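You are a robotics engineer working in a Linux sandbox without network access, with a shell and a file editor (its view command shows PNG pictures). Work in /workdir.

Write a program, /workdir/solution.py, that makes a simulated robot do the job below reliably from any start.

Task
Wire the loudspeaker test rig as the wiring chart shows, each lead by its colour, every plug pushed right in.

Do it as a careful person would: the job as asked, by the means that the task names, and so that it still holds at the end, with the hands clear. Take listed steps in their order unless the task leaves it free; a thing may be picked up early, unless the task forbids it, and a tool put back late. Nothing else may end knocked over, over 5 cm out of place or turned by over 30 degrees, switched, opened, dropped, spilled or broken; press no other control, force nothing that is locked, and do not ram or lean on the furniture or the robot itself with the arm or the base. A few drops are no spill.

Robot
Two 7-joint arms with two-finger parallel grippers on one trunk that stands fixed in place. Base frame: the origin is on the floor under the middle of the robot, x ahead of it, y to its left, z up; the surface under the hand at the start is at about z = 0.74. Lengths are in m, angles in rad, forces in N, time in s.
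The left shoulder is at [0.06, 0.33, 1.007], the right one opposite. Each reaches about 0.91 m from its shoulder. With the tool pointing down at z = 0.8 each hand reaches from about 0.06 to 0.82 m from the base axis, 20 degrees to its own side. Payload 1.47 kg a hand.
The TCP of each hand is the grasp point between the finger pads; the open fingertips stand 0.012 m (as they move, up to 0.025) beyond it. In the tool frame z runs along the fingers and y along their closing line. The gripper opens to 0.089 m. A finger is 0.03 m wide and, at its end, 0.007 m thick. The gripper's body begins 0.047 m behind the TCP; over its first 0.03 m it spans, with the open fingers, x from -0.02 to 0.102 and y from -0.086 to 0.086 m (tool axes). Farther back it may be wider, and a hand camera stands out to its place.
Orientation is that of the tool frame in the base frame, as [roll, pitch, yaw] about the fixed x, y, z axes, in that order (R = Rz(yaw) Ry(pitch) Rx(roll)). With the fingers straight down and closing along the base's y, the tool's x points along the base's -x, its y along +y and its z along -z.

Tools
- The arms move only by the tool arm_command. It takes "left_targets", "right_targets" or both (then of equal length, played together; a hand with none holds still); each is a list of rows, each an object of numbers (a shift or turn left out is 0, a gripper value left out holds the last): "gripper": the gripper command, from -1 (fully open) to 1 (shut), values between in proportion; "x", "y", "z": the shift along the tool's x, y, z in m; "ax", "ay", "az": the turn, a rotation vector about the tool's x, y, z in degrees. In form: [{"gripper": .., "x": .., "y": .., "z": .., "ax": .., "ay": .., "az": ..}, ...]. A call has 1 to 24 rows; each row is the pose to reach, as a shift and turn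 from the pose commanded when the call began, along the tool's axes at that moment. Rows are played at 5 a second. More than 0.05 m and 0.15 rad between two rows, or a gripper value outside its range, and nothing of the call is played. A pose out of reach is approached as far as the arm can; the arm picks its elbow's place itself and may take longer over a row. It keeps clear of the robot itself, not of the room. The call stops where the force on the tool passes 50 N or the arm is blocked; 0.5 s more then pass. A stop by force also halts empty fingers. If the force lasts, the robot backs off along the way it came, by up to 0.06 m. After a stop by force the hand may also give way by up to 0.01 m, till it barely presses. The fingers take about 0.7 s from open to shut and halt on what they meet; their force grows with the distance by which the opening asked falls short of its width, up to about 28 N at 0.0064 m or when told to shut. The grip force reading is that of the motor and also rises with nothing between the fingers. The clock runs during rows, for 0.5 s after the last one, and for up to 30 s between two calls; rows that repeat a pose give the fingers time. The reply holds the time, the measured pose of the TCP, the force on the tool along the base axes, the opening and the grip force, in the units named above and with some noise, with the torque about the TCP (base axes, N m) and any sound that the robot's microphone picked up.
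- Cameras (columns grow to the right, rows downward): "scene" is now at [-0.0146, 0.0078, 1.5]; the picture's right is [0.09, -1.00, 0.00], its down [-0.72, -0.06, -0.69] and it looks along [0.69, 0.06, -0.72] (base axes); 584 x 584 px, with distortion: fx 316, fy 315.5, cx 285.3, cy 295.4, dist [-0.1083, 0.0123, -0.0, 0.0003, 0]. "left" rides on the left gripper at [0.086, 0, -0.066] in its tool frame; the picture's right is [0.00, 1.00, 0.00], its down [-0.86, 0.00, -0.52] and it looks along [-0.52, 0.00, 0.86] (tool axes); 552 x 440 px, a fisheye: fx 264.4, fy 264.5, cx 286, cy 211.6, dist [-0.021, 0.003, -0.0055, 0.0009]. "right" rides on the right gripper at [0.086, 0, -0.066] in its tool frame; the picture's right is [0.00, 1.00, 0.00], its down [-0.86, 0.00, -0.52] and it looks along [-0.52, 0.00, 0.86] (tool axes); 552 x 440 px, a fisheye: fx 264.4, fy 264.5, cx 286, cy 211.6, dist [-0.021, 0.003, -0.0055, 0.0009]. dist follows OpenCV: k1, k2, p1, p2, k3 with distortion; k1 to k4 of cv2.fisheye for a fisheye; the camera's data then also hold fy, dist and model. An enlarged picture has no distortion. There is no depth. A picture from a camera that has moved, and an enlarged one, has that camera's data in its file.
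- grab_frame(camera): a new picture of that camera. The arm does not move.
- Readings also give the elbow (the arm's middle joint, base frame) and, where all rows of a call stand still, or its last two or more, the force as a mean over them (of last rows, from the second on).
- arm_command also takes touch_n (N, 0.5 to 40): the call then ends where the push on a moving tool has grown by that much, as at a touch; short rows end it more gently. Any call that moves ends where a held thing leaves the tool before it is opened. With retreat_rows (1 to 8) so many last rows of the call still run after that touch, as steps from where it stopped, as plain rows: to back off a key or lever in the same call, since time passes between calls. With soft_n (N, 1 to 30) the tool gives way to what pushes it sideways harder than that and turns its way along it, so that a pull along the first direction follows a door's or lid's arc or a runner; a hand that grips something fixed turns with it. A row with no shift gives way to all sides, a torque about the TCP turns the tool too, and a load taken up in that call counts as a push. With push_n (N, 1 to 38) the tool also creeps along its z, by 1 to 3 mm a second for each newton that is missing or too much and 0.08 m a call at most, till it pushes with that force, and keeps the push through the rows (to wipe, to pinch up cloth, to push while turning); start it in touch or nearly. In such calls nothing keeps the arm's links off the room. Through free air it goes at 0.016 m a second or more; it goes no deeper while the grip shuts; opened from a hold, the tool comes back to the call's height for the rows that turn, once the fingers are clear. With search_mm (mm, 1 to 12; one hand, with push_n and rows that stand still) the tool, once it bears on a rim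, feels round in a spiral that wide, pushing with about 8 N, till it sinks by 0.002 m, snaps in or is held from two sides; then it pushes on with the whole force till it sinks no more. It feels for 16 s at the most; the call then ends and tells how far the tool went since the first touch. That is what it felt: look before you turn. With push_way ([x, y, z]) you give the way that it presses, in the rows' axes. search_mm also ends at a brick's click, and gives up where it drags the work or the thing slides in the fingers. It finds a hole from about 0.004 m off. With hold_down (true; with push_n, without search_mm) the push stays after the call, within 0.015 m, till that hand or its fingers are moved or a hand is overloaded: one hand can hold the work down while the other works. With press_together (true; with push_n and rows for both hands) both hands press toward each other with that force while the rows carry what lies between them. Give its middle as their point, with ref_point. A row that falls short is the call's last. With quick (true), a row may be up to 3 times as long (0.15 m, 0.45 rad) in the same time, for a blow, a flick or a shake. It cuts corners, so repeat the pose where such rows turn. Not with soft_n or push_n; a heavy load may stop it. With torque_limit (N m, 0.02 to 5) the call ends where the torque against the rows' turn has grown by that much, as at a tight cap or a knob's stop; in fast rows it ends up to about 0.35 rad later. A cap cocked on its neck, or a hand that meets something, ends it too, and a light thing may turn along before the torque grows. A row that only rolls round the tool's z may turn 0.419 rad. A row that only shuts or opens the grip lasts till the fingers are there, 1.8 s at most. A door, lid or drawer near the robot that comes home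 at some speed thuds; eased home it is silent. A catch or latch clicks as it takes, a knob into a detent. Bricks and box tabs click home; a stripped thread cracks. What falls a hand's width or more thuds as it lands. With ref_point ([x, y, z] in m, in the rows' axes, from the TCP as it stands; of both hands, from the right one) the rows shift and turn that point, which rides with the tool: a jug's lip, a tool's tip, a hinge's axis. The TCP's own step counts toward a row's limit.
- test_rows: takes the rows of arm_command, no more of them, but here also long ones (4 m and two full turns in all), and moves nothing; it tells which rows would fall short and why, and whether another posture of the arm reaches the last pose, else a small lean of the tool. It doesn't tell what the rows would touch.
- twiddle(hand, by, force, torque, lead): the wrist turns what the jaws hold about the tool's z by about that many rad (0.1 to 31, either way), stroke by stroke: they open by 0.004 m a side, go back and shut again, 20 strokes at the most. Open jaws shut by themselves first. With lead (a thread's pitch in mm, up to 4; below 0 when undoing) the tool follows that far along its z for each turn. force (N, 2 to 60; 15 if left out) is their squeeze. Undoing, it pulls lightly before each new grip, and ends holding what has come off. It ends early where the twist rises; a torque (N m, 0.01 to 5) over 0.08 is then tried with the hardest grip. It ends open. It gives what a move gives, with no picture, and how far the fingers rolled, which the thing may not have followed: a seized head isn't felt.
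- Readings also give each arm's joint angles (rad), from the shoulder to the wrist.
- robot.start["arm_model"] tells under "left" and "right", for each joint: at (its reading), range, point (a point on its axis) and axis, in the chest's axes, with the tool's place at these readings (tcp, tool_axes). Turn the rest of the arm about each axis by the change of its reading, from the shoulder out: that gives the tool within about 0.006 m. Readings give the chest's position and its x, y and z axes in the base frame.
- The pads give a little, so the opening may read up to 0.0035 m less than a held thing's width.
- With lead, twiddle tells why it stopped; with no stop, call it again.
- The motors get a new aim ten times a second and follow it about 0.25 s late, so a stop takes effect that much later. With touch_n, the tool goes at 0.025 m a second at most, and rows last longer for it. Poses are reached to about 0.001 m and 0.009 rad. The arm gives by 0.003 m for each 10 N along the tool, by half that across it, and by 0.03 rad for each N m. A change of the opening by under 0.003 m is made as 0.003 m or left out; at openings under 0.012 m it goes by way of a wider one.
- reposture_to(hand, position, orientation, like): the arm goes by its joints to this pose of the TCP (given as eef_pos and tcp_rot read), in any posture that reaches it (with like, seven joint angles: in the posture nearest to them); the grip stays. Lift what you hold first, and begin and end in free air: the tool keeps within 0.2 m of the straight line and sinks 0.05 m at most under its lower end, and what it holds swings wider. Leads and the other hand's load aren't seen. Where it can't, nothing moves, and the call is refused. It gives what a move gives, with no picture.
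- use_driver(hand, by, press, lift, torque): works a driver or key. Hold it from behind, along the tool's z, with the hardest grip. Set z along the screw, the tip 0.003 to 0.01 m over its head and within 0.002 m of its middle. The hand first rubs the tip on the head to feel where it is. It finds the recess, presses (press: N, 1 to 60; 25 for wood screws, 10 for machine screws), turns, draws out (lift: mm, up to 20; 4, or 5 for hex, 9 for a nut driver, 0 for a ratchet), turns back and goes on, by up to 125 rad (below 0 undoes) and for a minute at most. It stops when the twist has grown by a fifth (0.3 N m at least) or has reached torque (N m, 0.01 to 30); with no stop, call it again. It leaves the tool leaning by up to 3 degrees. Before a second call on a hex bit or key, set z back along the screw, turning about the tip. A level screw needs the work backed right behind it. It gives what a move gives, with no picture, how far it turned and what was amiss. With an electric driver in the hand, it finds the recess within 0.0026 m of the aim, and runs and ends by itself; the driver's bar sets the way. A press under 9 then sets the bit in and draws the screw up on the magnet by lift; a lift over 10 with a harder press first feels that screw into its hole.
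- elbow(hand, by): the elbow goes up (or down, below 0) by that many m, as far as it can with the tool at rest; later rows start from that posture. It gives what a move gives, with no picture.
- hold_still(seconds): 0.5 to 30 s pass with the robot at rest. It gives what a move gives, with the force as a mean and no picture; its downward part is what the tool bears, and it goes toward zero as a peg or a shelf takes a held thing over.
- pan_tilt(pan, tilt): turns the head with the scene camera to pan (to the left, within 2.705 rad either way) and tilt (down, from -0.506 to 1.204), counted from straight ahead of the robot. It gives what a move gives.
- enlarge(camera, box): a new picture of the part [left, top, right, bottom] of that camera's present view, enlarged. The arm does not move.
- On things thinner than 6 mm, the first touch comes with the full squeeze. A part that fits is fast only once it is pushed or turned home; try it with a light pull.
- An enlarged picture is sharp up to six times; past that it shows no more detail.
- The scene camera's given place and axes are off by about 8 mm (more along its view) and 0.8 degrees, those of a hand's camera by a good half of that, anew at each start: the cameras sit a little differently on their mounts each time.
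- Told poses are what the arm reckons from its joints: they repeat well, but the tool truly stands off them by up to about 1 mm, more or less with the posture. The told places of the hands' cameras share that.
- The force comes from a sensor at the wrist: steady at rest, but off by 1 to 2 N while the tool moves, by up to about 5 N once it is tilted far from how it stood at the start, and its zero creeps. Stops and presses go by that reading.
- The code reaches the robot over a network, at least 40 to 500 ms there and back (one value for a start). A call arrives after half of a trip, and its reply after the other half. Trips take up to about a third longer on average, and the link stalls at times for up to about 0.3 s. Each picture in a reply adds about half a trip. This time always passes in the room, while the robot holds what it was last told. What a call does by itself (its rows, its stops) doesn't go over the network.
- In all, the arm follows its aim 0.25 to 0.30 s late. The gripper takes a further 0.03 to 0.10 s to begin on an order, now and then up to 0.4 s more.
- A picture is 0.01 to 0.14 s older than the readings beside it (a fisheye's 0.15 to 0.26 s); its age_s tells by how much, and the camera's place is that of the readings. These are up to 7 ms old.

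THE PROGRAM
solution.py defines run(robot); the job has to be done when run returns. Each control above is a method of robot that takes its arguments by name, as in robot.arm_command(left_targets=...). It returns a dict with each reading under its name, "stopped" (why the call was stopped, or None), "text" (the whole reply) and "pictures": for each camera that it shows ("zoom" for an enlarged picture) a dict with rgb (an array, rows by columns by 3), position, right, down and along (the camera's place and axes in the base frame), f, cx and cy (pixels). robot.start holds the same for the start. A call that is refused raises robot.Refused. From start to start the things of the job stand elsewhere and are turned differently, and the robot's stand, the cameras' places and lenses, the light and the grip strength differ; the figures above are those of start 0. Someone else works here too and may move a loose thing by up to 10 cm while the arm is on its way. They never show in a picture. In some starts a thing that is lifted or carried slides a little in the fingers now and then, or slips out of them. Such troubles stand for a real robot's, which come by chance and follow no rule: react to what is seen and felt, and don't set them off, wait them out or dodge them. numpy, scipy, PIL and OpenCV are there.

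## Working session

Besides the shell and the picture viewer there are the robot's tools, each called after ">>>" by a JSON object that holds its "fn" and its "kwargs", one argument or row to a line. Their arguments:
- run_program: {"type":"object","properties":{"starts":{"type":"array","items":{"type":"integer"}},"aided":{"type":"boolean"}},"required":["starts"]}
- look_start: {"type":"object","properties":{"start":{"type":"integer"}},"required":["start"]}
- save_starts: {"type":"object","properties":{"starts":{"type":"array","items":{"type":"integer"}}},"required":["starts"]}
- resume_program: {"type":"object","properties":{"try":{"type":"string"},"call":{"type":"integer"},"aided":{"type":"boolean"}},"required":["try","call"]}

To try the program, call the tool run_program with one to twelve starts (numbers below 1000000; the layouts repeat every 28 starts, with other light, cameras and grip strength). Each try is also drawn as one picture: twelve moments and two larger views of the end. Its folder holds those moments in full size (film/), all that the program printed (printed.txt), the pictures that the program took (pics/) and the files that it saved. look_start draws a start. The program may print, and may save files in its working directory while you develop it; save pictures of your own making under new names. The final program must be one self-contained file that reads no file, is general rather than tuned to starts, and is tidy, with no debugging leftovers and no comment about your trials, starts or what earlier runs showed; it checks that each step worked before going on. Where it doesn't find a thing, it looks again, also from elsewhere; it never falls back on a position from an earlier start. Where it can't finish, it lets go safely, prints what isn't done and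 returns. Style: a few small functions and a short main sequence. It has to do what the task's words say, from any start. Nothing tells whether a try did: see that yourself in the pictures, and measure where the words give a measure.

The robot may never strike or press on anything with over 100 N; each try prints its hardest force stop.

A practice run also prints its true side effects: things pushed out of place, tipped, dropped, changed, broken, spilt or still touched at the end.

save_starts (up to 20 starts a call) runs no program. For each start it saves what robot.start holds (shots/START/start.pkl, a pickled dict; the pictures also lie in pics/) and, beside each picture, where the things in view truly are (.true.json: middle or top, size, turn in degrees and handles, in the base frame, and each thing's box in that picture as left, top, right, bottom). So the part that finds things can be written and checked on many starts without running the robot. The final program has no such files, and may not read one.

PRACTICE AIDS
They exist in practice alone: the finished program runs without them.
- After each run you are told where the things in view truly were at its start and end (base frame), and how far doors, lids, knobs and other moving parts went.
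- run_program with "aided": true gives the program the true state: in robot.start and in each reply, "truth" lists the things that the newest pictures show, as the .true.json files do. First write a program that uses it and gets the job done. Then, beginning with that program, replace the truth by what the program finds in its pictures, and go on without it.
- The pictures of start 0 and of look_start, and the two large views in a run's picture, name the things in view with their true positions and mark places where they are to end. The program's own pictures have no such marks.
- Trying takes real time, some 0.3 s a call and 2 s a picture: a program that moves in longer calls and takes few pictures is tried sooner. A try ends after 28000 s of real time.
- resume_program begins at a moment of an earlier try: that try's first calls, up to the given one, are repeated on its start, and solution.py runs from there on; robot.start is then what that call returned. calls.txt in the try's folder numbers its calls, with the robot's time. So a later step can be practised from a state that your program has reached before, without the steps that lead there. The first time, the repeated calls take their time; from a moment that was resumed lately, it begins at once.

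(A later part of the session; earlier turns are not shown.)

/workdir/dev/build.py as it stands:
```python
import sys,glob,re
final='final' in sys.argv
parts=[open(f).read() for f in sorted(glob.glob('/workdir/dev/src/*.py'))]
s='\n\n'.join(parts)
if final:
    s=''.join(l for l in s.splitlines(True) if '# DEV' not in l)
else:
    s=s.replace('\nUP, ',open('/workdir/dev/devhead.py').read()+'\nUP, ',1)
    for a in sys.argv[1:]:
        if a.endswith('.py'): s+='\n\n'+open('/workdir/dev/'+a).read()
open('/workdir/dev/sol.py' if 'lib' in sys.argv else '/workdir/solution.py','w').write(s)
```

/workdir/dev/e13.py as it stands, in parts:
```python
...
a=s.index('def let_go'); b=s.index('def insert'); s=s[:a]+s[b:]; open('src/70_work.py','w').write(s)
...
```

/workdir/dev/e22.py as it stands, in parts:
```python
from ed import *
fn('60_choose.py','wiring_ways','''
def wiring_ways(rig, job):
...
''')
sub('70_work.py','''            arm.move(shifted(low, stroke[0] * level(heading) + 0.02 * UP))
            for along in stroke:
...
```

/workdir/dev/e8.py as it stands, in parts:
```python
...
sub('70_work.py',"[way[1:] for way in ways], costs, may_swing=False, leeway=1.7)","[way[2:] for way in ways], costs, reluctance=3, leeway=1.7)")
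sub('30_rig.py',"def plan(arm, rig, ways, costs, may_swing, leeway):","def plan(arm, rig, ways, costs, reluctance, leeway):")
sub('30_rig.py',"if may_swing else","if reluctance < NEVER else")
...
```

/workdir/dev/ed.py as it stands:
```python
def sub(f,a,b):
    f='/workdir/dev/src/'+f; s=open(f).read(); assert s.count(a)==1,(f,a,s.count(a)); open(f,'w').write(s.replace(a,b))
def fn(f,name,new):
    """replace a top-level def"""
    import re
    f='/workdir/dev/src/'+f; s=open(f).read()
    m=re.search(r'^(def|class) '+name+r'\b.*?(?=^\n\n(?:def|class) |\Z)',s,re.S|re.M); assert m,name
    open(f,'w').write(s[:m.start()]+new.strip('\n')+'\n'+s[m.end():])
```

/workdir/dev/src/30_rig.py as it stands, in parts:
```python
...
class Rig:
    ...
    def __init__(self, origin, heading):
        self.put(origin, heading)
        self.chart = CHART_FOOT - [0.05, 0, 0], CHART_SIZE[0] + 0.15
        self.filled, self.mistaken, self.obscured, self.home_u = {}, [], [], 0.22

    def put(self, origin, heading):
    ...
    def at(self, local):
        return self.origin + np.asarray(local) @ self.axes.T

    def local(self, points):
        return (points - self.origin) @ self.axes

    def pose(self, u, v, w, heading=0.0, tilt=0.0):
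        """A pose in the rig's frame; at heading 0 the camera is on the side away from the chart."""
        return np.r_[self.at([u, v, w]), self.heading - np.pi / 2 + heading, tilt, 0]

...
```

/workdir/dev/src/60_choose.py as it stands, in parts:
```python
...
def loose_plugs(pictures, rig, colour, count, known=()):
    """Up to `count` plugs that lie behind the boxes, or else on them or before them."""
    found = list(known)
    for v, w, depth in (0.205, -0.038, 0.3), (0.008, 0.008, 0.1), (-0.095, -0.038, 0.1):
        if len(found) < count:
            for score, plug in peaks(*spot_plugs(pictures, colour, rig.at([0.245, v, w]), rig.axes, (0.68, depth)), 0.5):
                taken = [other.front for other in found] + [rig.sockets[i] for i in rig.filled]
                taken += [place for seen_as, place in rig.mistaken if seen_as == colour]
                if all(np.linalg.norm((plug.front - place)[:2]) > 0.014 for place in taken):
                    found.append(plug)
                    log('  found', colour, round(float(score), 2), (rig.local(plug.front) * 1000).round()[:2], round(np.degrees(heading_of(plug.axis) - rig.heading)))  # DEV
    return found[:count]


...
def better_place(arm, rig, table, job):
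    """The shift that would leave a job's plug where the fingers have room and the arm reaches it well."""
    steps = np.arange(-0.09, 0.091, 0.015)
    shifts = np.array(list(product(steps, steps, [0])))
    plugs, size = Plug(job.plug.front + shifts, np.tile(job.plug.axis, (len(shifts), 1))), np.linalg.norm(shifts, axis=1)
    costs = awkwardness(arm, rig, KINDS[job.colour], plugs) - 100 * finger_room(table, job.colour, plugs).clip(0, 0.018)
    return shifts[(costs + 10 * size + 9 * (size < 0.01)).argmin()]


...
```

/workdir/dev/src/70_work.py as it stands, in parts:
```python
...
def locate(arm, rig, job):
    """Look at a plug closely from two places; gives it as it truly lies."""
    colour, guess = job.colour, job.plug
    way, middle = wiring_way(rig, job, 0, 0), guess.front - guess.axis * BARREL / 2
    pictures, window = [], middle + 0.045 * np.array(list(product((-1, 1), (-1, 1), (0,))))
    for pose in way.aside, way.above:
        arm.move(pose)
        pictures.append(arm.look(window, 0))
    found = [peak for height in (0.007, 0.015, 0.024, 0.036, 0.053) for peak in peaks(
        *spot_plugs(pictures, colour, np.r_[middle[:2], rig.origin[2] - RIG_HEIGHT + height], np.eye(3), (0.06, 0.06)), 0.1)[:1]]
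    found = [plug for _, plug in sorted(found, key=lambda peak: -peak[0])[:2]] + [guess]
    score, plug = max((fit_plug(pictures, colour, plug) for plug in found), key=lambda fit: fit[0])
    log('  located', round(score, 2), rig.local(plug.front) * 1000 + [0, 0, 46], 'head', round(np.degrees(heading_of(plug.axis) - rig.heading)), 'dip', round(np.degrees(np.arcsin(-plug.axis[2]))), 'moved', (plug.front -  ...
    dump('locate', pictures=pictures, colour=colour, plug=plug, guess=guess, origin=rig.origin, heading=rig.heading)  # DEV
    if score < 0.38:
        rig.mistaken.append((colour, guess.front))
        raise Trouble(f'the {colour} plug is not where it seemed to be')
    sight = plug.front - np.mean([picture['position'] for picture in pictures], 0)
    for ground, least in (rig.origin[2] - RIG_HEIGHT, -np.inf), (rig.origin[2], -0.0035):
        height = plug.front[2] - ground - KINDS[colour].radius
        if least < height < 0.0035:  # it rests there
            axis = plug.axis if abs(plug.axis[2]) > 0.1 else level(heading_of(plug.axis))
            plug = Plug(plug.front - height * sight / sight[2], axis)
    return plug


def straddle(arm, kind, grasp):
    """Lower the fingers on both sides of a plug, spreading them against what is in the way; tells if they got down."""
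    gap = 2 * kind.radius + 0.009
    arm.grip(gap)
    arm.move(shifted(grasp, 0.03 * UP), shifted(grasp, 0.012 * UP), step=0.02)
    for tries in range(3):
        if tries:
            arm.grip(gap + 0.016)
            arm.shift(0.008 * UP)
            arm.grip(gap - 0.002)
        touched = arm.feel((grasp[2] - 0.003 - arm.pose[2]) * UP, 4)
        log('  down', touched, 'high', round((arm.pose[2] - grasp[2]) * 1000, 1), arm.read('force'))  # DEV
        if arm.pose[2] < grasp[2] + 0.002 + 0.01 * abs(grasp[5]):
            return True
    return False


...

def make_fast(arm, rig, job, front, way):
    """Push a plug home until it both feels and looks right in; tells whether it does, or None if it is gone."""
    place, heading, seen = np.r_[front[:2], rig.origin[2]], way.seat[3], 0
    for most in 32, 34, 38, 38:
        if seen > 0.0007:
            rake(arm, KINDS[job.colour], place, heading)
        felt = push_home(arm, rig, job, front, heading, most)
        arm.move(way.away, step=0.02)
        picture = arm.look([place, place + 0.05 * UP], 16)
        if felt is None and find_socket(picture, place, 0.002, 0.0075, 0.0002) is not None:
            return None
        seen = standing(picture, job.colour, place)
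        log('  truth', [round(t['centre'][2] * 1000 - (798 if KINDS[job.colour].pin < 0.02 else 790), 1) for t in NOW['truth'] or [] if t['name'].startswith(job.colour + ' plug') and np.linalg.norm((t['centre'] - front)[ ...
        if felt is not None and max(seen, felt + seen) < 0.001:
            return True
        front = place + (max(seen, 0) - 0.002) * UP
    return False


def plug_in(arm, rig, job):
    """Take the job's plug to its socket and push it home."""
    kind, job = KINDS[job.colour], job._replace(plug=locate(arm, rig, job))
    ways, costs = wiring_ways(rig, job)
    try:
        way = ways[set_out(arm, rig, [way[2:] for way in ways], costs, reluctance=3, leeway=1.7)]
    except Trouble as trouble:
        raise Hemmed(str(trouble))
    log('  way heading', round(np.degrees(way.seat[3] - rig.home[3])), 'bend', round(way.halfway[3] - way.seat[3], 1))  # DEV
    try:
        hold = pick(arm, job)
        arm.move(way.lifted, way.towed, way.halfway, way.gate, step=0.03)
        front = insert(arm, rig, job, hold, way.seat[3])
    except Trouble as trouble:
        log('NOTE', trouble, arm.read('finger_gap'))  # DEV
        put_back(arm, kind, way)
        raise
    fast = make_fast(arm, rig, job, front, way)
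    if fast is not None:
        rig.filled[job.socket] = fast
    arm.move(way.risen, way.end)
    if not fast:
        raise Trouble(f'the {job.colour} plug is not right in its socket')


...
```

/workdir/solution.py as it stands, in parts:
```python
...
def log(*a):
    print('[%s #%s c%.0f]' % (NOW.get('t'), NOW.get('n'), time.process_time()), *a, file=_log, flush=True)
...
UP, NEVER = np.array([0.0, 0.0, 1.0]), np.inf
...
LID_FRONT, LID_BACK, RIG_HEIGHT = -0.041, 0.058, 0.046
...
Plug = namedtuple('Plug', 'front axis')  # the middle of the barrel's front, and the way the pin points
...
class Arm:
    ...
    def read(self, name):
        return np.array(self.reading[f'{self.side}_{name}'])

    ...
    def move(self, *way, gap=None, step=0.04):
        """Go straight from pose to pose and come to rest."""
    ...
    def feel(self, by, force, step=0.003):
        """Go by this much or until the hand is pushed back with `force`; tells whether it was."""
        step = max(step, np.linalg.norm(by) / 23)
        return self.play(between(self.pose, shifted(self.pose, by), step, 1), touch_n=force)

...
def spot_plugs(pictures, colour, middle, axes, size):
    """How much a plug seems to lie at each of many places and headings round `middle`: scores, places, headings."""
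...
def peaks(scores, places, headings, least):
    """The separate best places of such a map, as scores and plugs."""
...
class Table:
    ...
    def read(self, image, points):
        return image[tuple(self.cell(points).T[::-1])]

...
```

```bash
cd /workdir/runs; grep  'adjust\|aim\|>>\|NOTE\|TROUBLE\|shoulder\|standing\|truth\|located' 086_start252/log.txt | cut -c1-190 | sed -n 1,100p
```

```text
[18.9 #9 c5] adjust [5, 6, 6] [ 0.  -0.9  1.5 -0.1 -1.7 -1. ] [ 0.3598 -0.0569  0.7868 -0.7925] [0.0397 0.0606 0.1041]
[23.3 #12 c6] adjust [5, 6, 6, 4] [-2.7  0.6  2.6  6.6 -2.7  0.1] [ 0.3618 -0.0587  0.7868 -0.794 ] [0.0358 0.0736 0.1537]
[30.3 #16 c7] adjust [5, 6, 6, 4, 3] [-3.1  1.5  5.5  5.6  0.7 -6.3] [ 0.3631 -0.0585  0.7848 -0.7869] [0.0372 0.0903 0.1939]
[38.7 #20 c8] adjust [5, 6, 6, 4, 3, 4] [-2.9  1.3  5.3  5.   0.4 -6. ] [ 0.363  -0.0584  0.7849 -0.7874] [0.0449 0.0985 0.2125]
[47.2 #24 c10] adjust [5, 6, 6, 4, 3, 4, 4] [-1.   0.8  4.  -1.   0.4 -5.1] [ 0.3622 -0.0564  0.7857 -0.7879] [0.0799 0.2671 0.6543]
[51.8 #25 c11] adjust [5, 6, 6, 4, 3, 4, 4] [-1.   0.8  4.  -1.1  0.4 -5.1] [ 0.3622 -0.0564  0.7857 -0.7879] [0.0834 0.2598 0.6567]
[65.8 #38 c22] >> green [ 61. 111.] socket 1   tow [-80.  80. 140.] trail [279. 124.]
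[84.1 #44 c23]   located 0.61 [ 62.2772 112.1213   5.6267] head 180 dip -1 moved [ 1.6958 -0.1145 -2.3733]
[100.8 #53 c24]   aim 0.8 [-18.1   0.3  25.2] lean 11.6 moved [ 0.9  0.3 -0.6] ring 0.91 [-0.5 -0.1] 0.012
[123.5 #73 c24]   shoulder False 0.0069 -0.8 [-1.3  0.1 35.9]
[127.7 #77 c24]   standing green -0.2 0.69
[127.7 #77 c24]   truth [0.0]
[152.7 #87 c33] >> green [309. 137.] socket 5 REV  tow [-56.   0. 100.] trail 
[160.8 #93 c33]   located 0.6 [308.0172 136.2492   5.3241] head 31 dip 1 moved [-0.8145  0.069  -2.6759]
[179.0 #103 c34]   aim 0.74 [-18.7  -0.   25.4] lean 12.2 moved [-0.  -0.  -0.3] ring 0.91 [0.8 0.3] 0.0116
[203.3 #124 c34]   shoulder True 0.0069 -0.2 [-1.5  0.4 33.5]
[207.0 #128 c34]   standing green 0.0 0.71
[207.0 #128 c34]   truth [0.0]
[220.0 #137 c42] >> white [ 47. 149.] socket 0   tow [-120.   80.    0.] trail [241. 132.]
[235.7 #143 c43]   located 0.69 [ 47.1499 148.3339   5.7994] head 179 dip 1 moved [-0.3664 -0.5761 -2.2006]
[253.1 #153 c44]   aim 0.73 [-20.4   0.4  24.4] lean 9.0 moved [-1.8  0.4 -1. ] ring 0.94 [-0.6 -0.3] 0.012
[278.5 #175 c44]   shoulder True 0.0071 -1.0 [-1.8 -1.4 35.1]
[282.6 #179 c44]   standing white -0.2 0.65
[282.6 #179 c44]   truth [0.0]
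[303.8 #188 c52] >> white [273. 137.] socket 2 REV  tow [-56.   0. 100.] trail 
[312.0 #194 c53]   located 0.68 [272.9886 137.9726   7.6879] head 32 dip 0 moved [ 1.0923  0.5959 -0.3121]
[330.1 #204 c53]   aim 0.64 [-18.7   0.5  26.6] lean 12.0 moved [-0.4  0.5 -0.3] ring 0.92 [2.5 0.1] 0.012
[351.7 #223 c53]   shoulder False 0.0071 1.5 [ 1.6 -1.2 37. ]
[355.8 #227 c53]   standing white 0.6 0.69
[355.8 #227 c53]   truth [0.0]
[364.4 #234 c54]   shoulder False 0.0076 1.6 [ 0.9 -0.9 34.3]
[368.4 #238 c54]   standing white 0.6 0.71
[368.4 #238 c54]   truth [0.0]
[379.0 #247 c54]   shoulder False 0.0076 1.3 [-0.9 -4.4 43.9]
[382.9 #251 c54]   standing white 0.2 0.69
[382.9 #251 c54]   truth [0.0]
[392.4 #259 c54]   shoulder False 0.0076 1.1 [ 2.6 -0.8 42.9]
[396.6 #263 c54]   standing white 0.8 0.72
[396.6 #263 c54]   truth [0.0]
[400.5 #264 c54] TROUBLE the white plug is not right in its socket
[424.5 #274 c61] >> red [ 45. 177.] socket 8 REV  tow [-40.   0.   0.] trail [407. 177.]
[431.7 #280 c62]   located 0.65 [ 47.1423 177.6604   7.0325] head 180 dip 0 moved [ 1.9792 -1.0528 -0.9675]
[449.0 #289 c63]   aim 0.78 [-18.8   0.4  23.9] lean 11.7 moved [ 0.9  0.4 -0.7] ring 0.9 [0.6 0.1] 0.014
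[478.2 #315 c63]   shoulder True 0.0064 -0.8 [-3.1  0.  34.3]
[482.3 #319 c63]   standing red 1.4 0.64
[482.3 #319 c63]   truth [0.0]
[501.9 #334 c63]   shoulder False 0.0071 -1.0 [-0.9  0.6 35.4]
[506.0 #338 c63]   standing red 0.8 0.65
[506.0 #338 c63]   truth [0.0]
[531.6 #349 c68] >> red [457. 177.] socket 11 REV  tow [-0. -0. 50.] trail 
[539.1 #355 c69]   located 0.63 [455.0235 177.3168   6.1797] head -3 dip 0 moved [-1.1695  1.6246 -1.8203]
[556.2 #365 c69]   aim 0.72 [-17.7   0.4  23.7] lean 12.3 moved [ 0.8  0.4 -0.4] ring 0.93 [1.1 0.3] 0.014
[589.0 #394 c69]   shoulder False 0.0064 0.1 [-2.8  0.7 33.7]
[592.7 #398 c70]   standing red 0.8 0.67
[592.7 #398 c70]   truth [0.0]
[608.8 #408 c74] >> yellow [ 21. 207.] socket 3   tow [0. 0. 0.] trail [348. 171.]
[621.2 #414 c75]   located 0.67 [ 21.6236 207.7752   5.2174] head 180 dip -2 moved [ 0.9894  0.1047 -2.7826]
[635.8 #422 c75]   aim 0.8 [-17.    0.3  25.2] lean 12.3 moved [ 1.2  0.3 -0.6] ring 0.89 [-0.1  0.5] 0.012
[658.5 #442 c76]   shoulder True 0.0069 -1.0 [-0.4  0.1 37.1]
[662.6 #446 c76]   standing yellow 0.4 0.76
[662.6 #446 c76]   truth [0.0]
[677.0 #455 c79] >> yellow [377. 181.] socket 9  roll-0.12 tow [ -6.   0. 100.] trail 
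[682.7 #461 c80]   located 0.69 [376.0587 178.1213   6.3811] head 51 dip 0 moved [-2.2932 -1.2671 -1.6189]
[700.8 #471 c80]   aim 0.78 [-16.7   0.1  25.8] lean 12.5 moved [ 1.3  0.1 -0.4] ring 0.9 [-0.6  0.1] 0.012
[728.2 #495 c81]   shoulder True 0.0064 -2.1 [ 0.8 -0.9 33.7]
[731.9 #499 c81]   standing yellow -0.6 0.77
[731.9 #499 c81]   truth [0.0]
[741.0 #507 c84] >> blue [ 99. 245.] socket 7   tow [-120.    0.  140.] trail [310. 255.]
[751.5 #513 c84]   located 0.64 [100.0905 244.2377   6.0173] head 183 dip -1 moved [ 0.2287 -1.3107 -1.9827]
[769.0 #523 c85]   aim 0.85 [-17.4   0.4  23.6] lean 11.8 moved [ 1.2  0.4 -0.8] ring 0.92 [0.  0.8] 0.014
[799.1 #550 c85]   shoulder True 0.0069 -1.8 [-1.1  0.3 34.1]
[802.8 #554 c85]   standing blue 0.6 0.75
[802.8 #554 c85]   truth [0.0]
[821.5 #564 c88] >> blue [325. 195.] socket 10 REV  tow [  0.   0. 100.] trail 
[830.0 #570 c88]   located 0.64 [326.5486 195.2674   5.7482] head 132 dip -1 moved [ 1.2822 -0.767  -2.2518]
[849.4 #580 c89]   aim 0.69 [-18.6   0.4  23.3] lean 11.2 moved [ 0.7  0.4 -0.7] ring 0.91 [0.8 0.1] 0.014
[884.1 #607 c89]   shoulder True 0.0064 -0.4 [-0.8 -0.6 33. ]
[888.2 #611 c89]   standing blue 0.8 0.68
[888.2 #611 c89]   truth [0.0]
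[904.0 #621 c91] >> purple [-41. 318.] socket 4  roll0.03 tow [ 78. -16.   0.] trail [325. 225.]
[913.2 #627 c92]   located 0.61 [-37.8706 317.0265   4.4736] head 174 dip -1 moved [ 1.5179 -2.5248 -3.5264]
[929.5 #637 c92]   aim 0.78 [-17.9   0.3  25.3] lean 12.1 moved [ 0.6  0.3 -0.5] ring 0.89 [-0.1  0.3] 0.012
[952.0 #657 c93]   shoulder False 0.0069 1.2 [-2.6 -0.3 32.1]
[955.7 #661 c93]   standing purple 0.2 0.59
[955.7 #661 c93]   truth []
[966.5 #670 c93]   shoulder False 0.0071 -1.2 [-2.8  0.8 37.1]
[970.6 #674 c93]   standing purple -0.2 0.73
[970.6 #674 c93]   truth []
[982.1 #683 c93] >> purple [381. 215.] socket 6  roll0.12 tow [-83.  -0. 100.] trail 
[988.1 #689 c94]   located 0.66 [380.6532 214.5222   4.7461] head 60 dip 0 moved [-0.172   0.005  -3.2539]
[1005.9 #699 c95]   aim 0.76 [-17.7  -0.1  25.7] lean 13.5 moved [ 0.8 -0.1 -0.1] ring 0.86 [-0.2  0.5] 0.012
[1028.8 #719 c95]   shoulder True 0.0064 -1.6 [-1.3 -0.4 32.9]
[1033.0 #723 c95]   standing purple -0.2 0.69
[1033.0 #723 c95]   truth []
```

```bash
cd /workdir/dev; python3 - <<'E'
from ed import *
sub('70_work.py',"    for most in 32, 34, 38, 38:\n","    for most, margin in (32, 0.001), (34, 0.001), (38, 0.002), (38, 0.002):\n")
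sub('70_work.py',"max(seen, felt + seen) < 0.001:","seen < 0.001 and felt + seen < margin:")
E
python3 build.py final; cd ..; wc solution.py; awk 'length>120{print FILENAME": "FNR": "length": "$0}' solution.py; python3 -m pyflakes solution.py 2>&1 | head; python3 - <<'E'
import ast,re,collections
s=open('/workdir/solution.py').read(); t=ast.parse(s)
names=collections.Counter(re.findall(r'[A-Za-z_]\w*',s))
for n in ast.walk(t):
    if isinstance(n,(ast.FunctionDef,ast.ClassDef)) and names[n.name]<2: print('unused def',n.name)
    if isinstance(n,ast.FunctionDef):
        st=collections.Counter(x.id for x in ast.walk(n) if isinstance(x,ast.Name) and isinstance(x.ctx,ast.Store))
        ld={x.id for x in ast.walk(n) if isinstance(x,ast.Name) and isinstance(x.ctx,ast.Load)}
        for k in list(st)+[a.arg for a in n.args.args]:
            if k not in ld and k not in('_','self'): print('unused var',n.name,k)
for n in t.body:
    if isinstance(n,ast.Assign):
        for x in ast.walk(n.targets[0]):
            if isinstance(x,ast.Name) and names[x.id]<2: print('unused const',x.id)
print(sorted(((n.end_lineno-n.lineno+1,n.name) for n in ast.walk(t) if isinstance(n,ast.FunctionDef)),reverse=True)[:15])
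print('NOW' in s,'log(' in re.sub(r'np\.log\(','',s),'dump' in s)
E
python3 --version
```

```text
 1303  8615 67413 solution.py
solution.py: 859: 121:             for score, plug in peaks(*spot_plugs(pictures, colour, rig.at([0.245, v, w]), rig.axes, (0.68, depth)), 0.5):
solution.py: 958: 121:     plugs, size = Plug(job.plug.front + shifts, np.tile(job.plug.axis, (len(shifts), 1))), np.linalg.norm(shifts, axis=1)
solution.py: 1027: 129:         *spot_plugs(pictures, colour, np.r_[middle[:2], rig.origin[2] - RIG_HEIGHT + height], np.eye(3), (0.06, 0.06)), 0.1)[:1]]
python3.13: No module named pyflakes
unused var loose_plugs score
unused var straddle touched
unused def run
[(26, 'outline'), (24, 'pull_clear'), (24, 'plan'), (23, 'adjust'), (22, 'spot_plugs'), (22, 'locate'), (21, 'plug_in'), (20, 'fit_held'), (20, 'calibrate'), (19, 'wire'), (19, 'push_home'), (19, 'possible_jobs'), (18, 'press'), (18, 'match_lids'), (17, 'wiring_way')]
False False False
Python 3.13.15
```

```bash
cd /workdir/runs; ls -d 0[5-8]* | wc -l; grep -h 'TROUBLE' 0[5-8]*/log.txt | sed 's/^\[[^]]*\] //' | sed 's/green\|white\|yellow\|purple\|red\|blue/X/' | sort | uniq -c | sort -rn; ls -d 0[5-8]* | cut -c1-3 | uniq -c | tr '\n' ' '
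```

```text
78
     11 TROUBLE something lay in the way beside the X plug
      8 TROUBLE the left arm has no clear way
      6 TROUBLE the X plug is not right in its socket
      2 TROUBLE the X plug has slipped in the fingers
      2 TROUBLE a cord lies over socket 3
      1 TROUBLE the X plug did not enter its socket
      1 TROUBLE no plug lay within reach
      1 TROUBLE a cord lies over socket 6
      1 TROUBLE a cord lies over socket 11
      1 052       1 053       1 054       1 055       1 056       1 057      12 058       1 060       1 061       1 062       1 063       1 064       1 065       1 066      12 067       1 069       1 071       1 072       1 073       1 074      12 075       4 076       1 078       1 079       1 080       1 081       1 082       1 083       1 084       1 085      12 086 
```

```bash
cd /workdir/dev; python3 - <<'E'
from ed import *
sub('70_work.py','''    """Push a plug home until it both feels and looks right in; tells whether it does, or None if it is gone."""
    place, heading, seen = np.r_[front[:2], rig.origin[2]], way.seat[3], 0
''','''    """Push a plug home until it both feels and looks right in, and note in the rig whether it does."""
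    place, heading, seen = np.r_[front[:2], rig.origin[2]], way.seat[3], 0
    rig.filled[job.socket] = False
''')
sub('70_work.py','''0.0002) is not None:
            return None
''','''0.0002) is not None:  # the socket is empty
            del rig.filled[job.socket]
            return
''')
sub('70_work.py','''felt + seen < margin:
            return True
        front = place + (max(seen, 0) - 0.002) * UP
    return False
''','''felt + seen < margin:
            rig.filled[job.socket] = True
            return
        front = place + (max(seen, 0) - 0.002) * UP
''')
sub('70_work.py','''    fast = make_fast(arm, rig, job, front, way)
    if fast is not None:
        rig.filled[job.socket] = fast
    arm.move(way.risen, way.end)
    if not fast:
''','''    make_fast(arm, rig, job, front, way)
    arm.move(way.risen, way.end)
    if not rig.filled.get(job.socket):
''')
sub('70_work.py','''        touched = arm.feel((grasp[2] - 0.003 - arm.pose[2]) * UP, 4)
        log('  down', touched, 'high\'''','''        arm.feel((grasp[2] - 0.003 - arm.pose[2]) * UP, 4)
        log('  down', bool(arm.reading['stopped']), 'high\'''')
sub('70_work.py','''    found = [peak for height in (0.007, 0.015, 0.024, 0.036, 0.053) for peak in peaks(
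        *spot_plugs(pictures, colour, np.r_[middle[:2], rig.origin[2] - RIG_HEIGHT + height], np.eye(3), (0.06, 0.06)), 0.1)[:1]]
''','''    levels = [np.r_[middle[:2], rig.origin[2] - RIG_HEIGHT + height] for height in (0.007, 0.015, 0.024, 0.036, 0.053)]
    found = [peak for at in levels for peak in peaks(*spot_plugs(pictures, colour, at, np.eye(3), (0.06, 0.06)), 0.1)[:1]]
'''.replace("found = [peak for at in levels for peak in peaks(*spot_plugs(pictures, colour, at, np.eye(3), (0.06, 0.06)), 0.1)[:1]]",
"maps = [spot_plugs(pictures, colour, place, np.eye(3), (0.06, 0.06)) for place in levels]\n    found = [peak for spots in maps for peak in peaks(*spots, 0.1)[:1]]"))
sub('60_choose.py','''            for score, plug in peaks(*spot_plugs(pictures, colour, rig.at([0.245, v, w]), rig.axes, (0.68, depth)), 0.5):''','''            for _, plug in peaks(*spot_plugs(pictures, colour, rig.at([0.245, v, w]), rig.axes, (0.68, depth)), 0.5):''')
sub('60_choose.py',"round(float(score), 2), (rig.local(plug.front)","round(float(_), 2), (rig.local(plug.front)")
sub('60_choose.py','''    shifts = np.array(list(product(steps, steps, [0])))
    plugs, size = Plug(job.plug.front + shifts, np.tile(job.plug.axis, (len(shifts), 1))), np.linalg.norm(shifts, axis=1)
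''','''    shifts = np.array(list(product(steps, steps, [0])))
    size = np.linalg.norm(shifts, axis=1)
    plugs = Plug(job.plug.front + shifts, np.tile(job.plug.axis, (len(shifts), 1)))
''')
sub('30_rig.py','''        self.filled, self.mistaken, self.obscured, self.home_u = {}, [], [], 0.22
''','''        self.home_u = 0.22
        self.filled = {}  # for each socket with a plug, whether that is right in
        self.mistaken = []  # colours and places of what only seemed to be a plug
        self.obscured = []  # sockets that were left for later because a cord lay over them
''')
E
python3 build.py final; awk 'length>120{print FILENAME": "FNR": "length": "$0}' ../solution.py; python3 build.py; mkdir -p old/v31; cp src/* old/v31/; python3 -c "import ast;ast.parse(open('../solution.py').read())"
```

```text
(no output)
```

>>> {"fn": "run_program", "kwargs": {
  "starts": [280,270,336,354,364,382],
  "aided": true
}}

```text
start 280: the program ran to its end; ended at 901 s after 660 calls; force stops 0; side effects: none; picture: runs/087_start280/film.png
truly, at the start (base frame, m): green lead middle [0.629, -0.167, 0.743]; green plug middle [0.494, -0.029, 0.746], turned -138.0 degrees; green plug middle [0.765, -0.304, 0.746], turned 47.0 degrees; white lead middle [0.643, -0.131, 0.743]; white plug middle [0.509, 0.008, 0.746], turned -139.0 degrees; white plug middle [0.778, -0.27, 0.746], turned 46.0 degrees; red lead middle [0.666, -0.108, 0.743]; red plug middle [0.524, 0.035, 0.747], turned -138.0 degrees; red plug middle [0.808, -0.25, 0.747], turned 47.0 degrees; yellow lead middle [0.67, -0.07, 0.743]; yellow plug middle [0.534, 0.067, 0.746], turned 57.0 degrees; yellow plug middle [0.807, -0.206, 0.746], turned 50.0 degrees; blue lead middle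 [0.758, -0.092, 0.743]; blue plug middle [0.609, 0.043, 0.747], turned -135.0 degrees; blue plug middle [0.908, -0.226, 0.747], turned 50.0 degrees; purple lead middle [0.687, 0.034, 0.743]
truly, at the end (base frame, m): green lead middle [0.441, -0.187, 0.857]; green plug middle [0.387, -0.08, 0.798], turned -79.0 degrees; green plug middle [0.526, -0.22, 0.798], turned -96.0 degrees; white lead middle [0.413, -0.092, 0.901]; white plug middle [0.363, -0.056, 0.798], turned -75.0 degrees; white plug middle [0.433, -0.126, 0.798], turned -62.0 degrees; red lead middle [0.622, -0.373, 0.857]; red plug middle [0.599, -0.292, 0.79], turned 43.0 degrees; red plug middle [0.693, -0.386, 0.79], turned -48.0 degrees; yellow lead middle [0.546, -0.258, 0.868]; yellow plug middle [0.457, -0.15, 0.798], turned -107.0 degrees; yellow plug middle [0.645, -0.338, 0.798], turned 130.0 degrees; blue lead middle [0.655, -0.343, 0.837]; blue plug middle [0.575, -0.268, 0.79], turned -106.0 degrees; blue plug middle [0.669, -0.362, 0.79], turned -142.0 degrees; purple lead middle [0.544, -0.249, 0.867]
All plugs are in.

start 270: the program ran to its end; ended at 952 s after 630 calls; force stops 0; side effects: none; picture: runs/087_start270/film.png
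truly, at the start (base frame, m): green lead middle [0.502, -0.246, 0.743]; green plug middle [0.368, -0.107, 0.746], turned -138.0 degrees; green plug middle [0.637, -0.384, 0.746], turned 46.0 degrees; white lead middle [0.521, -0.218, 0.743]; white plug middle [0.385, -0.081, 0.746], turned -138.0 degrees; white plug middle [0.658, -0.354, 0.746], turned 47.0 degrees; red lead middle [0.56, -0.214, 0.743]; red plug middle [0.418, -0.071, 0.747], turned -138.0 degrees; red plug middle [0.702, -0.356, 0.747], turned 47.0 degrees; yellow lead middle [0.548, -0.159, 0.743]; yellow plug middle [0.411, -0.023, 0.746], turned 58.0 degrees; yellow plug middle [0.685, -0.295, 0.746], turned 52.0 degrees; blue lead middle [0.602, -0.172, 0.743]; blue plug middle [0.46, -0.029, 0.747], turned -139.0 degrees; blue plug middle [0.745, -0.313, 0.747], turned 48.0 degrees; purple lead middle [0.606, -0.133, 0.743]
truly, at the end (base frame, m): green lead middle [0.334, -0.293, 0.859]; green plug middle [0.281, -0.186, 0.798], turned -122.0 degrees; green plug middle [0.421, -0.326, 0.798], turned -43.0 degrees; white lead middle [0.326, -0.172, 0.814]; white plug middle [0.257, -0.162, 0.798], turned -121.0 degrees; white plug middle [0.327, -0.232, 0.798], turned -55.0 degrees; red lead middle [0.515, -0.479, 0.879]; red plug middle [0.493, -0.398, 0.79], turned -120.0 degrees; red plug middle [0.587, -0.492, 0.79], turned 45.0 degrees; yellow lead middle [0.437, -0.365, 0.867]; yellow plug middle [0.351, -0.256, 0.798], turned -119.0 degrees; yellow plug middle [0.539, -0.444, 0.798], turned 103.0 degrees; blue lead middle [0.515, -0.451, 0.89]; blue plug middle [0.469, -0.374, 0.79], turned -122.0 degrees; blue plug middle [0.563, -0.468, 0.79], turned 87.0 degrees; purple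 lead middle [0.412, -0.348, 0.89]
All plugs are in.

start 336: the program ran to its end; ended at 1023 s after 669 calls; force stops 0; side effects: none; picture: runs/087_start336/film.png
truly, at the start (base frame, m): green lead middle [0.629, -0.167, 0.743]; green plug middle [0.494, -0.029, 0.746], turned -138.0 degrees; green plug middle [0.765, -0.304, 0.746], turned 47.0 degrees; white lead middle [0.643, -0.131, 0.743]; white plug middle [0.509, 0.008, 0.746], turned -139.0 degrees; white plug middle [0.778, -0.27, 0.746], turned 46.0 degrees; red lead middle [0.666, -0.108, 0.743]; red plug middle [0.524, 0.035, 0.747], turned -138.0 degrees; red plug middle [0.808, -0.25, 0.747], turned 47.0 degrees; yellow lead middle [0.67, -0.07, 0.743]; yellow plug middle [0.534, 0.067, 0.746], turned 57.0 degrees; yellow plug middle [0.807, -0.206, 0.746], turned 50.0 degrees; blue lead middle [0.758, -0.092, 0.743]; blue plug middle [0.609, 0.043, 0.747], turned -135.0 degrees; blue plug middle [0.908, -0.226, 0.747], turned 50.0 degrees; purple lead middle [0.687, 0.034, 0.743]
truly, at the end (base frame, m): green lead middle [0.457, -0.17, 0.858]; green plug middle [0.387, -0.08, 0.798], turned -78.0 degrees; green plug middle [0.526, -0.22, 0.798], turned -92.0 degrees; white lead middle [0.417, -0.092, 0.899]; white plug middle [0.363, -0.056, 0.798], turned -77.0 degrees; white plug middle [0.433, -0.126, 0.798], turned -71.0 degrees; red lead middle [0.611, -0.366, 0.855]; red plug middle [0.599, -0.292, 0.79], turned 44.0 degrees; red plug middle [0.693, -0.386, 0.79], turned -46.0 degrees; yellow lead middle [0.551, -0.253, 0.869]; yellow plug middle [0.457, -0.15, 0.798], turned -106.0 degrees; yellow plug middle [0.645, -0.338, 0.798], turned 130.0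 degrees; blue lead middle [0.654, -0.343, 0.837]; blue plug middle [0.575, -0.268, 0.79], turned -106.0 degrees; blue plug middle [0.669, -0.362, 0.79], turned -159.0 degrees; purple lead middle [0.553, -0.243, 0.865]
All plugs are in.

start 354: the program ran to its end; ended at 957 s after 632 calls; force stops 0; side effects: none; picture: runs/087_start354/film.png
truly, at the start (base frame, m): green lead middle [0.502, -0.246, 0.743]; green plug middle [0.368, -0.107, 0.746], turned -138.0 degrees; green plug middle [0.637, -0.384, 0.746], turned 46.0 degrees; white lead middle [0.521, -0.218, 0.743]; white plug middle [0.385, -0.081, 0.746], turned -138.0 degrees; white plug middle [0.658, -0.354, 0.746], turned 47.0 degrees; red lead middle [0.56, -0.214, 0.743]; red plug middle [0.418, -0.071, 0.747], turned -138.0 degrees; red plug middle [0.702, -0.356, 0.747], turned 47.0 degrees; yellow lead middle [0.548, -0.159, 0.743]; yellow plug middle [0.411, -0.023, 0.746], turned 58.0 degrees; yellow plug middle [0.685, -0.295, 0.746], turned 52.0 degrees; blue lead middle [0.602, -0.172, 0.743]; blue plug middle [0.46, -0.029, 0.747], turned -139.0 degrees; blue plug middle [0.745, -0.313, 0.747], turned 48.0 degrees; purple lead middle [0.606, -0.133, 0.743]
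truly, at the end (base frame, m): green lead middle [0.336, -0.27, 0.889]; green plug middle [0.281, -0.186, 0.798], turned -122.0 degrees; green plug middle [0.421, -0.326, 0.798], turned -47.0 degrees; white lead middle [0.306, -0.234, 0.885]; white plug middle [0.257, -0.162, 0.798], turned -119.0 degrees; white plug middle [0.327, -0.232, 0.798], turned 105.0 degrees; red lead middle [0.534, -0.471, 0.892]; red plug middle [0.493, -0.398, 0.79], turned -121.0 degrees; red plug middle [0.587, -0.492, 0.79], turned 69.0 degrees; yellow lead middle [0.438, -0.362, 0.869]; yellow plug middle [0.351, -0.256, 0.798], turned -119.0 degrees; yellow plug middle [0.539, -0.444, 0.798], turned 104.0 degrees; blue lead middle [0.541, -0.456, 0.863]; blue plug middle [0.469, -0.374, 0.79], turned -119.0 degrees; blue plug middle [0.563, -0.468, 0.79], turned 82.0 degrees; purple lead middle [0.417, -0.342, 0.894]
All plugs are in.

start 364: the program ran to its end; ended at 1540 s after 991 calls; force stops 0; side effects: none; picture: runs/087_start364/film.png
truly, at the start (base frame, m): green lead middle [0.629, -0.167, 0.743]; green plug middle [0.494, -0.029, 0.746], turned -138.0 degrees; green plug middle [0.765, -0.304, 0.746], turned 47.0 degrees; white lead middle [0.643, -0.131, 0.743]; white plug middle [0.509, 0.008, 0.746], turned -139.0 degrees; white plug middle [0.778, -0.27, 0.746], turned 46.0 degrees; red lead middle [0.666, -0.108, 0.743]; red plug middle [0.524, 0.035, 0.747], turned -138.0 degrees; red plug middle [0.808, -0.25, 0.747], turned 47.0 degrees; yellow lead middle [0.67, -0.07, 0.743]; yellow plug middle [0.534, 0.067, 0.746], turned 57.0 degrees; yellow plug middle [0.807, -0.206, 0.746], turned 50.0 degrees; blue lead middle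 [0.758, -0.092, 0.743]; blue plug middle [0.609, 0.043, 0.747], turned -135.0 degrees; blue plug middle [0.908, -0.226, 0.747], turned 50.0 degrees; purple lead middle [0.687, 0.034, 0.743]
truly, at the end (base frame, m): green lead middle [0.437, -0.19, 0.844]; green plug middle [0.387, -0.08, 0.798], turned -95.0 degrees; green plug middle [0.526, -0.22, 0.798], turned -67.0 degrees; white lead middle [0.428, -0.081, 0.804]; white plug middle [0.363, -0.056, 0.798], turned -76.0 degrees; white plug middle [0.432, -0.126, 0.798], turned -86.0 degrees; red lead middle [0.616, -0.359, 0.861]; red plug middle [0.599, -0.292, 0.79], turned 112.0 degrees; red plug middle [0.693, -0.386, 0.79], turned -75.0 degrees; yellow lead middle [0.55, -0.256, 0.833]; yellow plug middle [0.457, -0.15, 0.798], turned -108.0 degrees; yellow plug middle [0.645, -0.338, 0.798], turned 132.0 degrees; blue lead middle [0.655, -0.342, 0.836]; blue plug middle [0.575, -0.268, 0.79], turned -107.0 degrees; blue plug middle [0.669, -0.362, 0.79], turned -134.0 degrees; purple lead middle [0.516, -0.239, 0.893]
Not done: no plug is right in at socket 3, 4, 12.

start 382: the program ran to its end; ended at 1034 s after 657 calls; force stops 0; side effects: none; picture: runs/087_start382/film.png
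truly, at the start (base frame, m): green lead middle [0.502, -0.246, 0.743]; green plug middle [0.368, -0.107, 0.746], turned -138.0 degrees; green plug middle [0.637, -0.384, 0.746], turned 46.0 degrees; white lead middle [0.521, -0.218, 0.743]; white plug middle [0.385, -0.081, 0.746], turned -138.0 degrees; white plug middle [0.658, -0.354, 0.746], turned 47.0 degrees; red lead middle [0.56, -0.214, 0.743]; red plug middle [0.418, -0.071, 0.747], turned -138.0 degrees; red plug middle [0.702, -0.356, 0.747], turned 47.0 degrees; yellow lead middle [0.548, -0.159, 0.743]; yellow plug middle [0.411, -0.023, 0.746], turned 58.0 degrees; yellow plug middle [0.685, -0.295, 0.746], turned 52.0 degrees; blue lead middle [0.602, -0.172, 0.743]; blue plug middle [0.46, -0.029, 0.747], turned -139.0 degrees; blue plug middle [0.745, -0.313, 0.747], turned 48.0 degrees; purple lead middle [0.606, -0.133, 0.743]
truly, at the end (base frame, m): green lead middle [0.372, -0.237, 0.876]; green plug middle [0.281, -0.186, 0.798], turned -120.0 degrees; green plug middle [0.421, -0.326, 0.798], turned -48.0 degrees; white lead middle [0.321, -0.168, 0.882]; white plug middle [0.257, -0.162, 0.798], turned -102.0 degrees; white plug middle [0.327, -0.232, 0.798], turned -35.0 degrees; red lead middle [0.522, -0.472, 0.889]; red plug middle [0.493, -0.398, 0.79], turned -121.0 degrees; red plug middle [0.587, -0.492, 0.79], turned 55.0 degrees; yellow lead middle [0.447, -0.359, 0.862]; yellow plug middle [0.351, -0.256, 0.798], turned -119.0 degrees; yellow plug middle [0.539, -0.444, 0.798], turned 100.0 degrees; blue lead middle [0.515, -0.447, 0.893]; blue plug middle [0.469, -0.374, 0.79], turned -115.0 degrees; blue plug middle [0.563, -0.468, 0.79], turned 60.0 degrees; purple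 lead middle [0.447, -0.352, 0.86]
All plugs are in.
```

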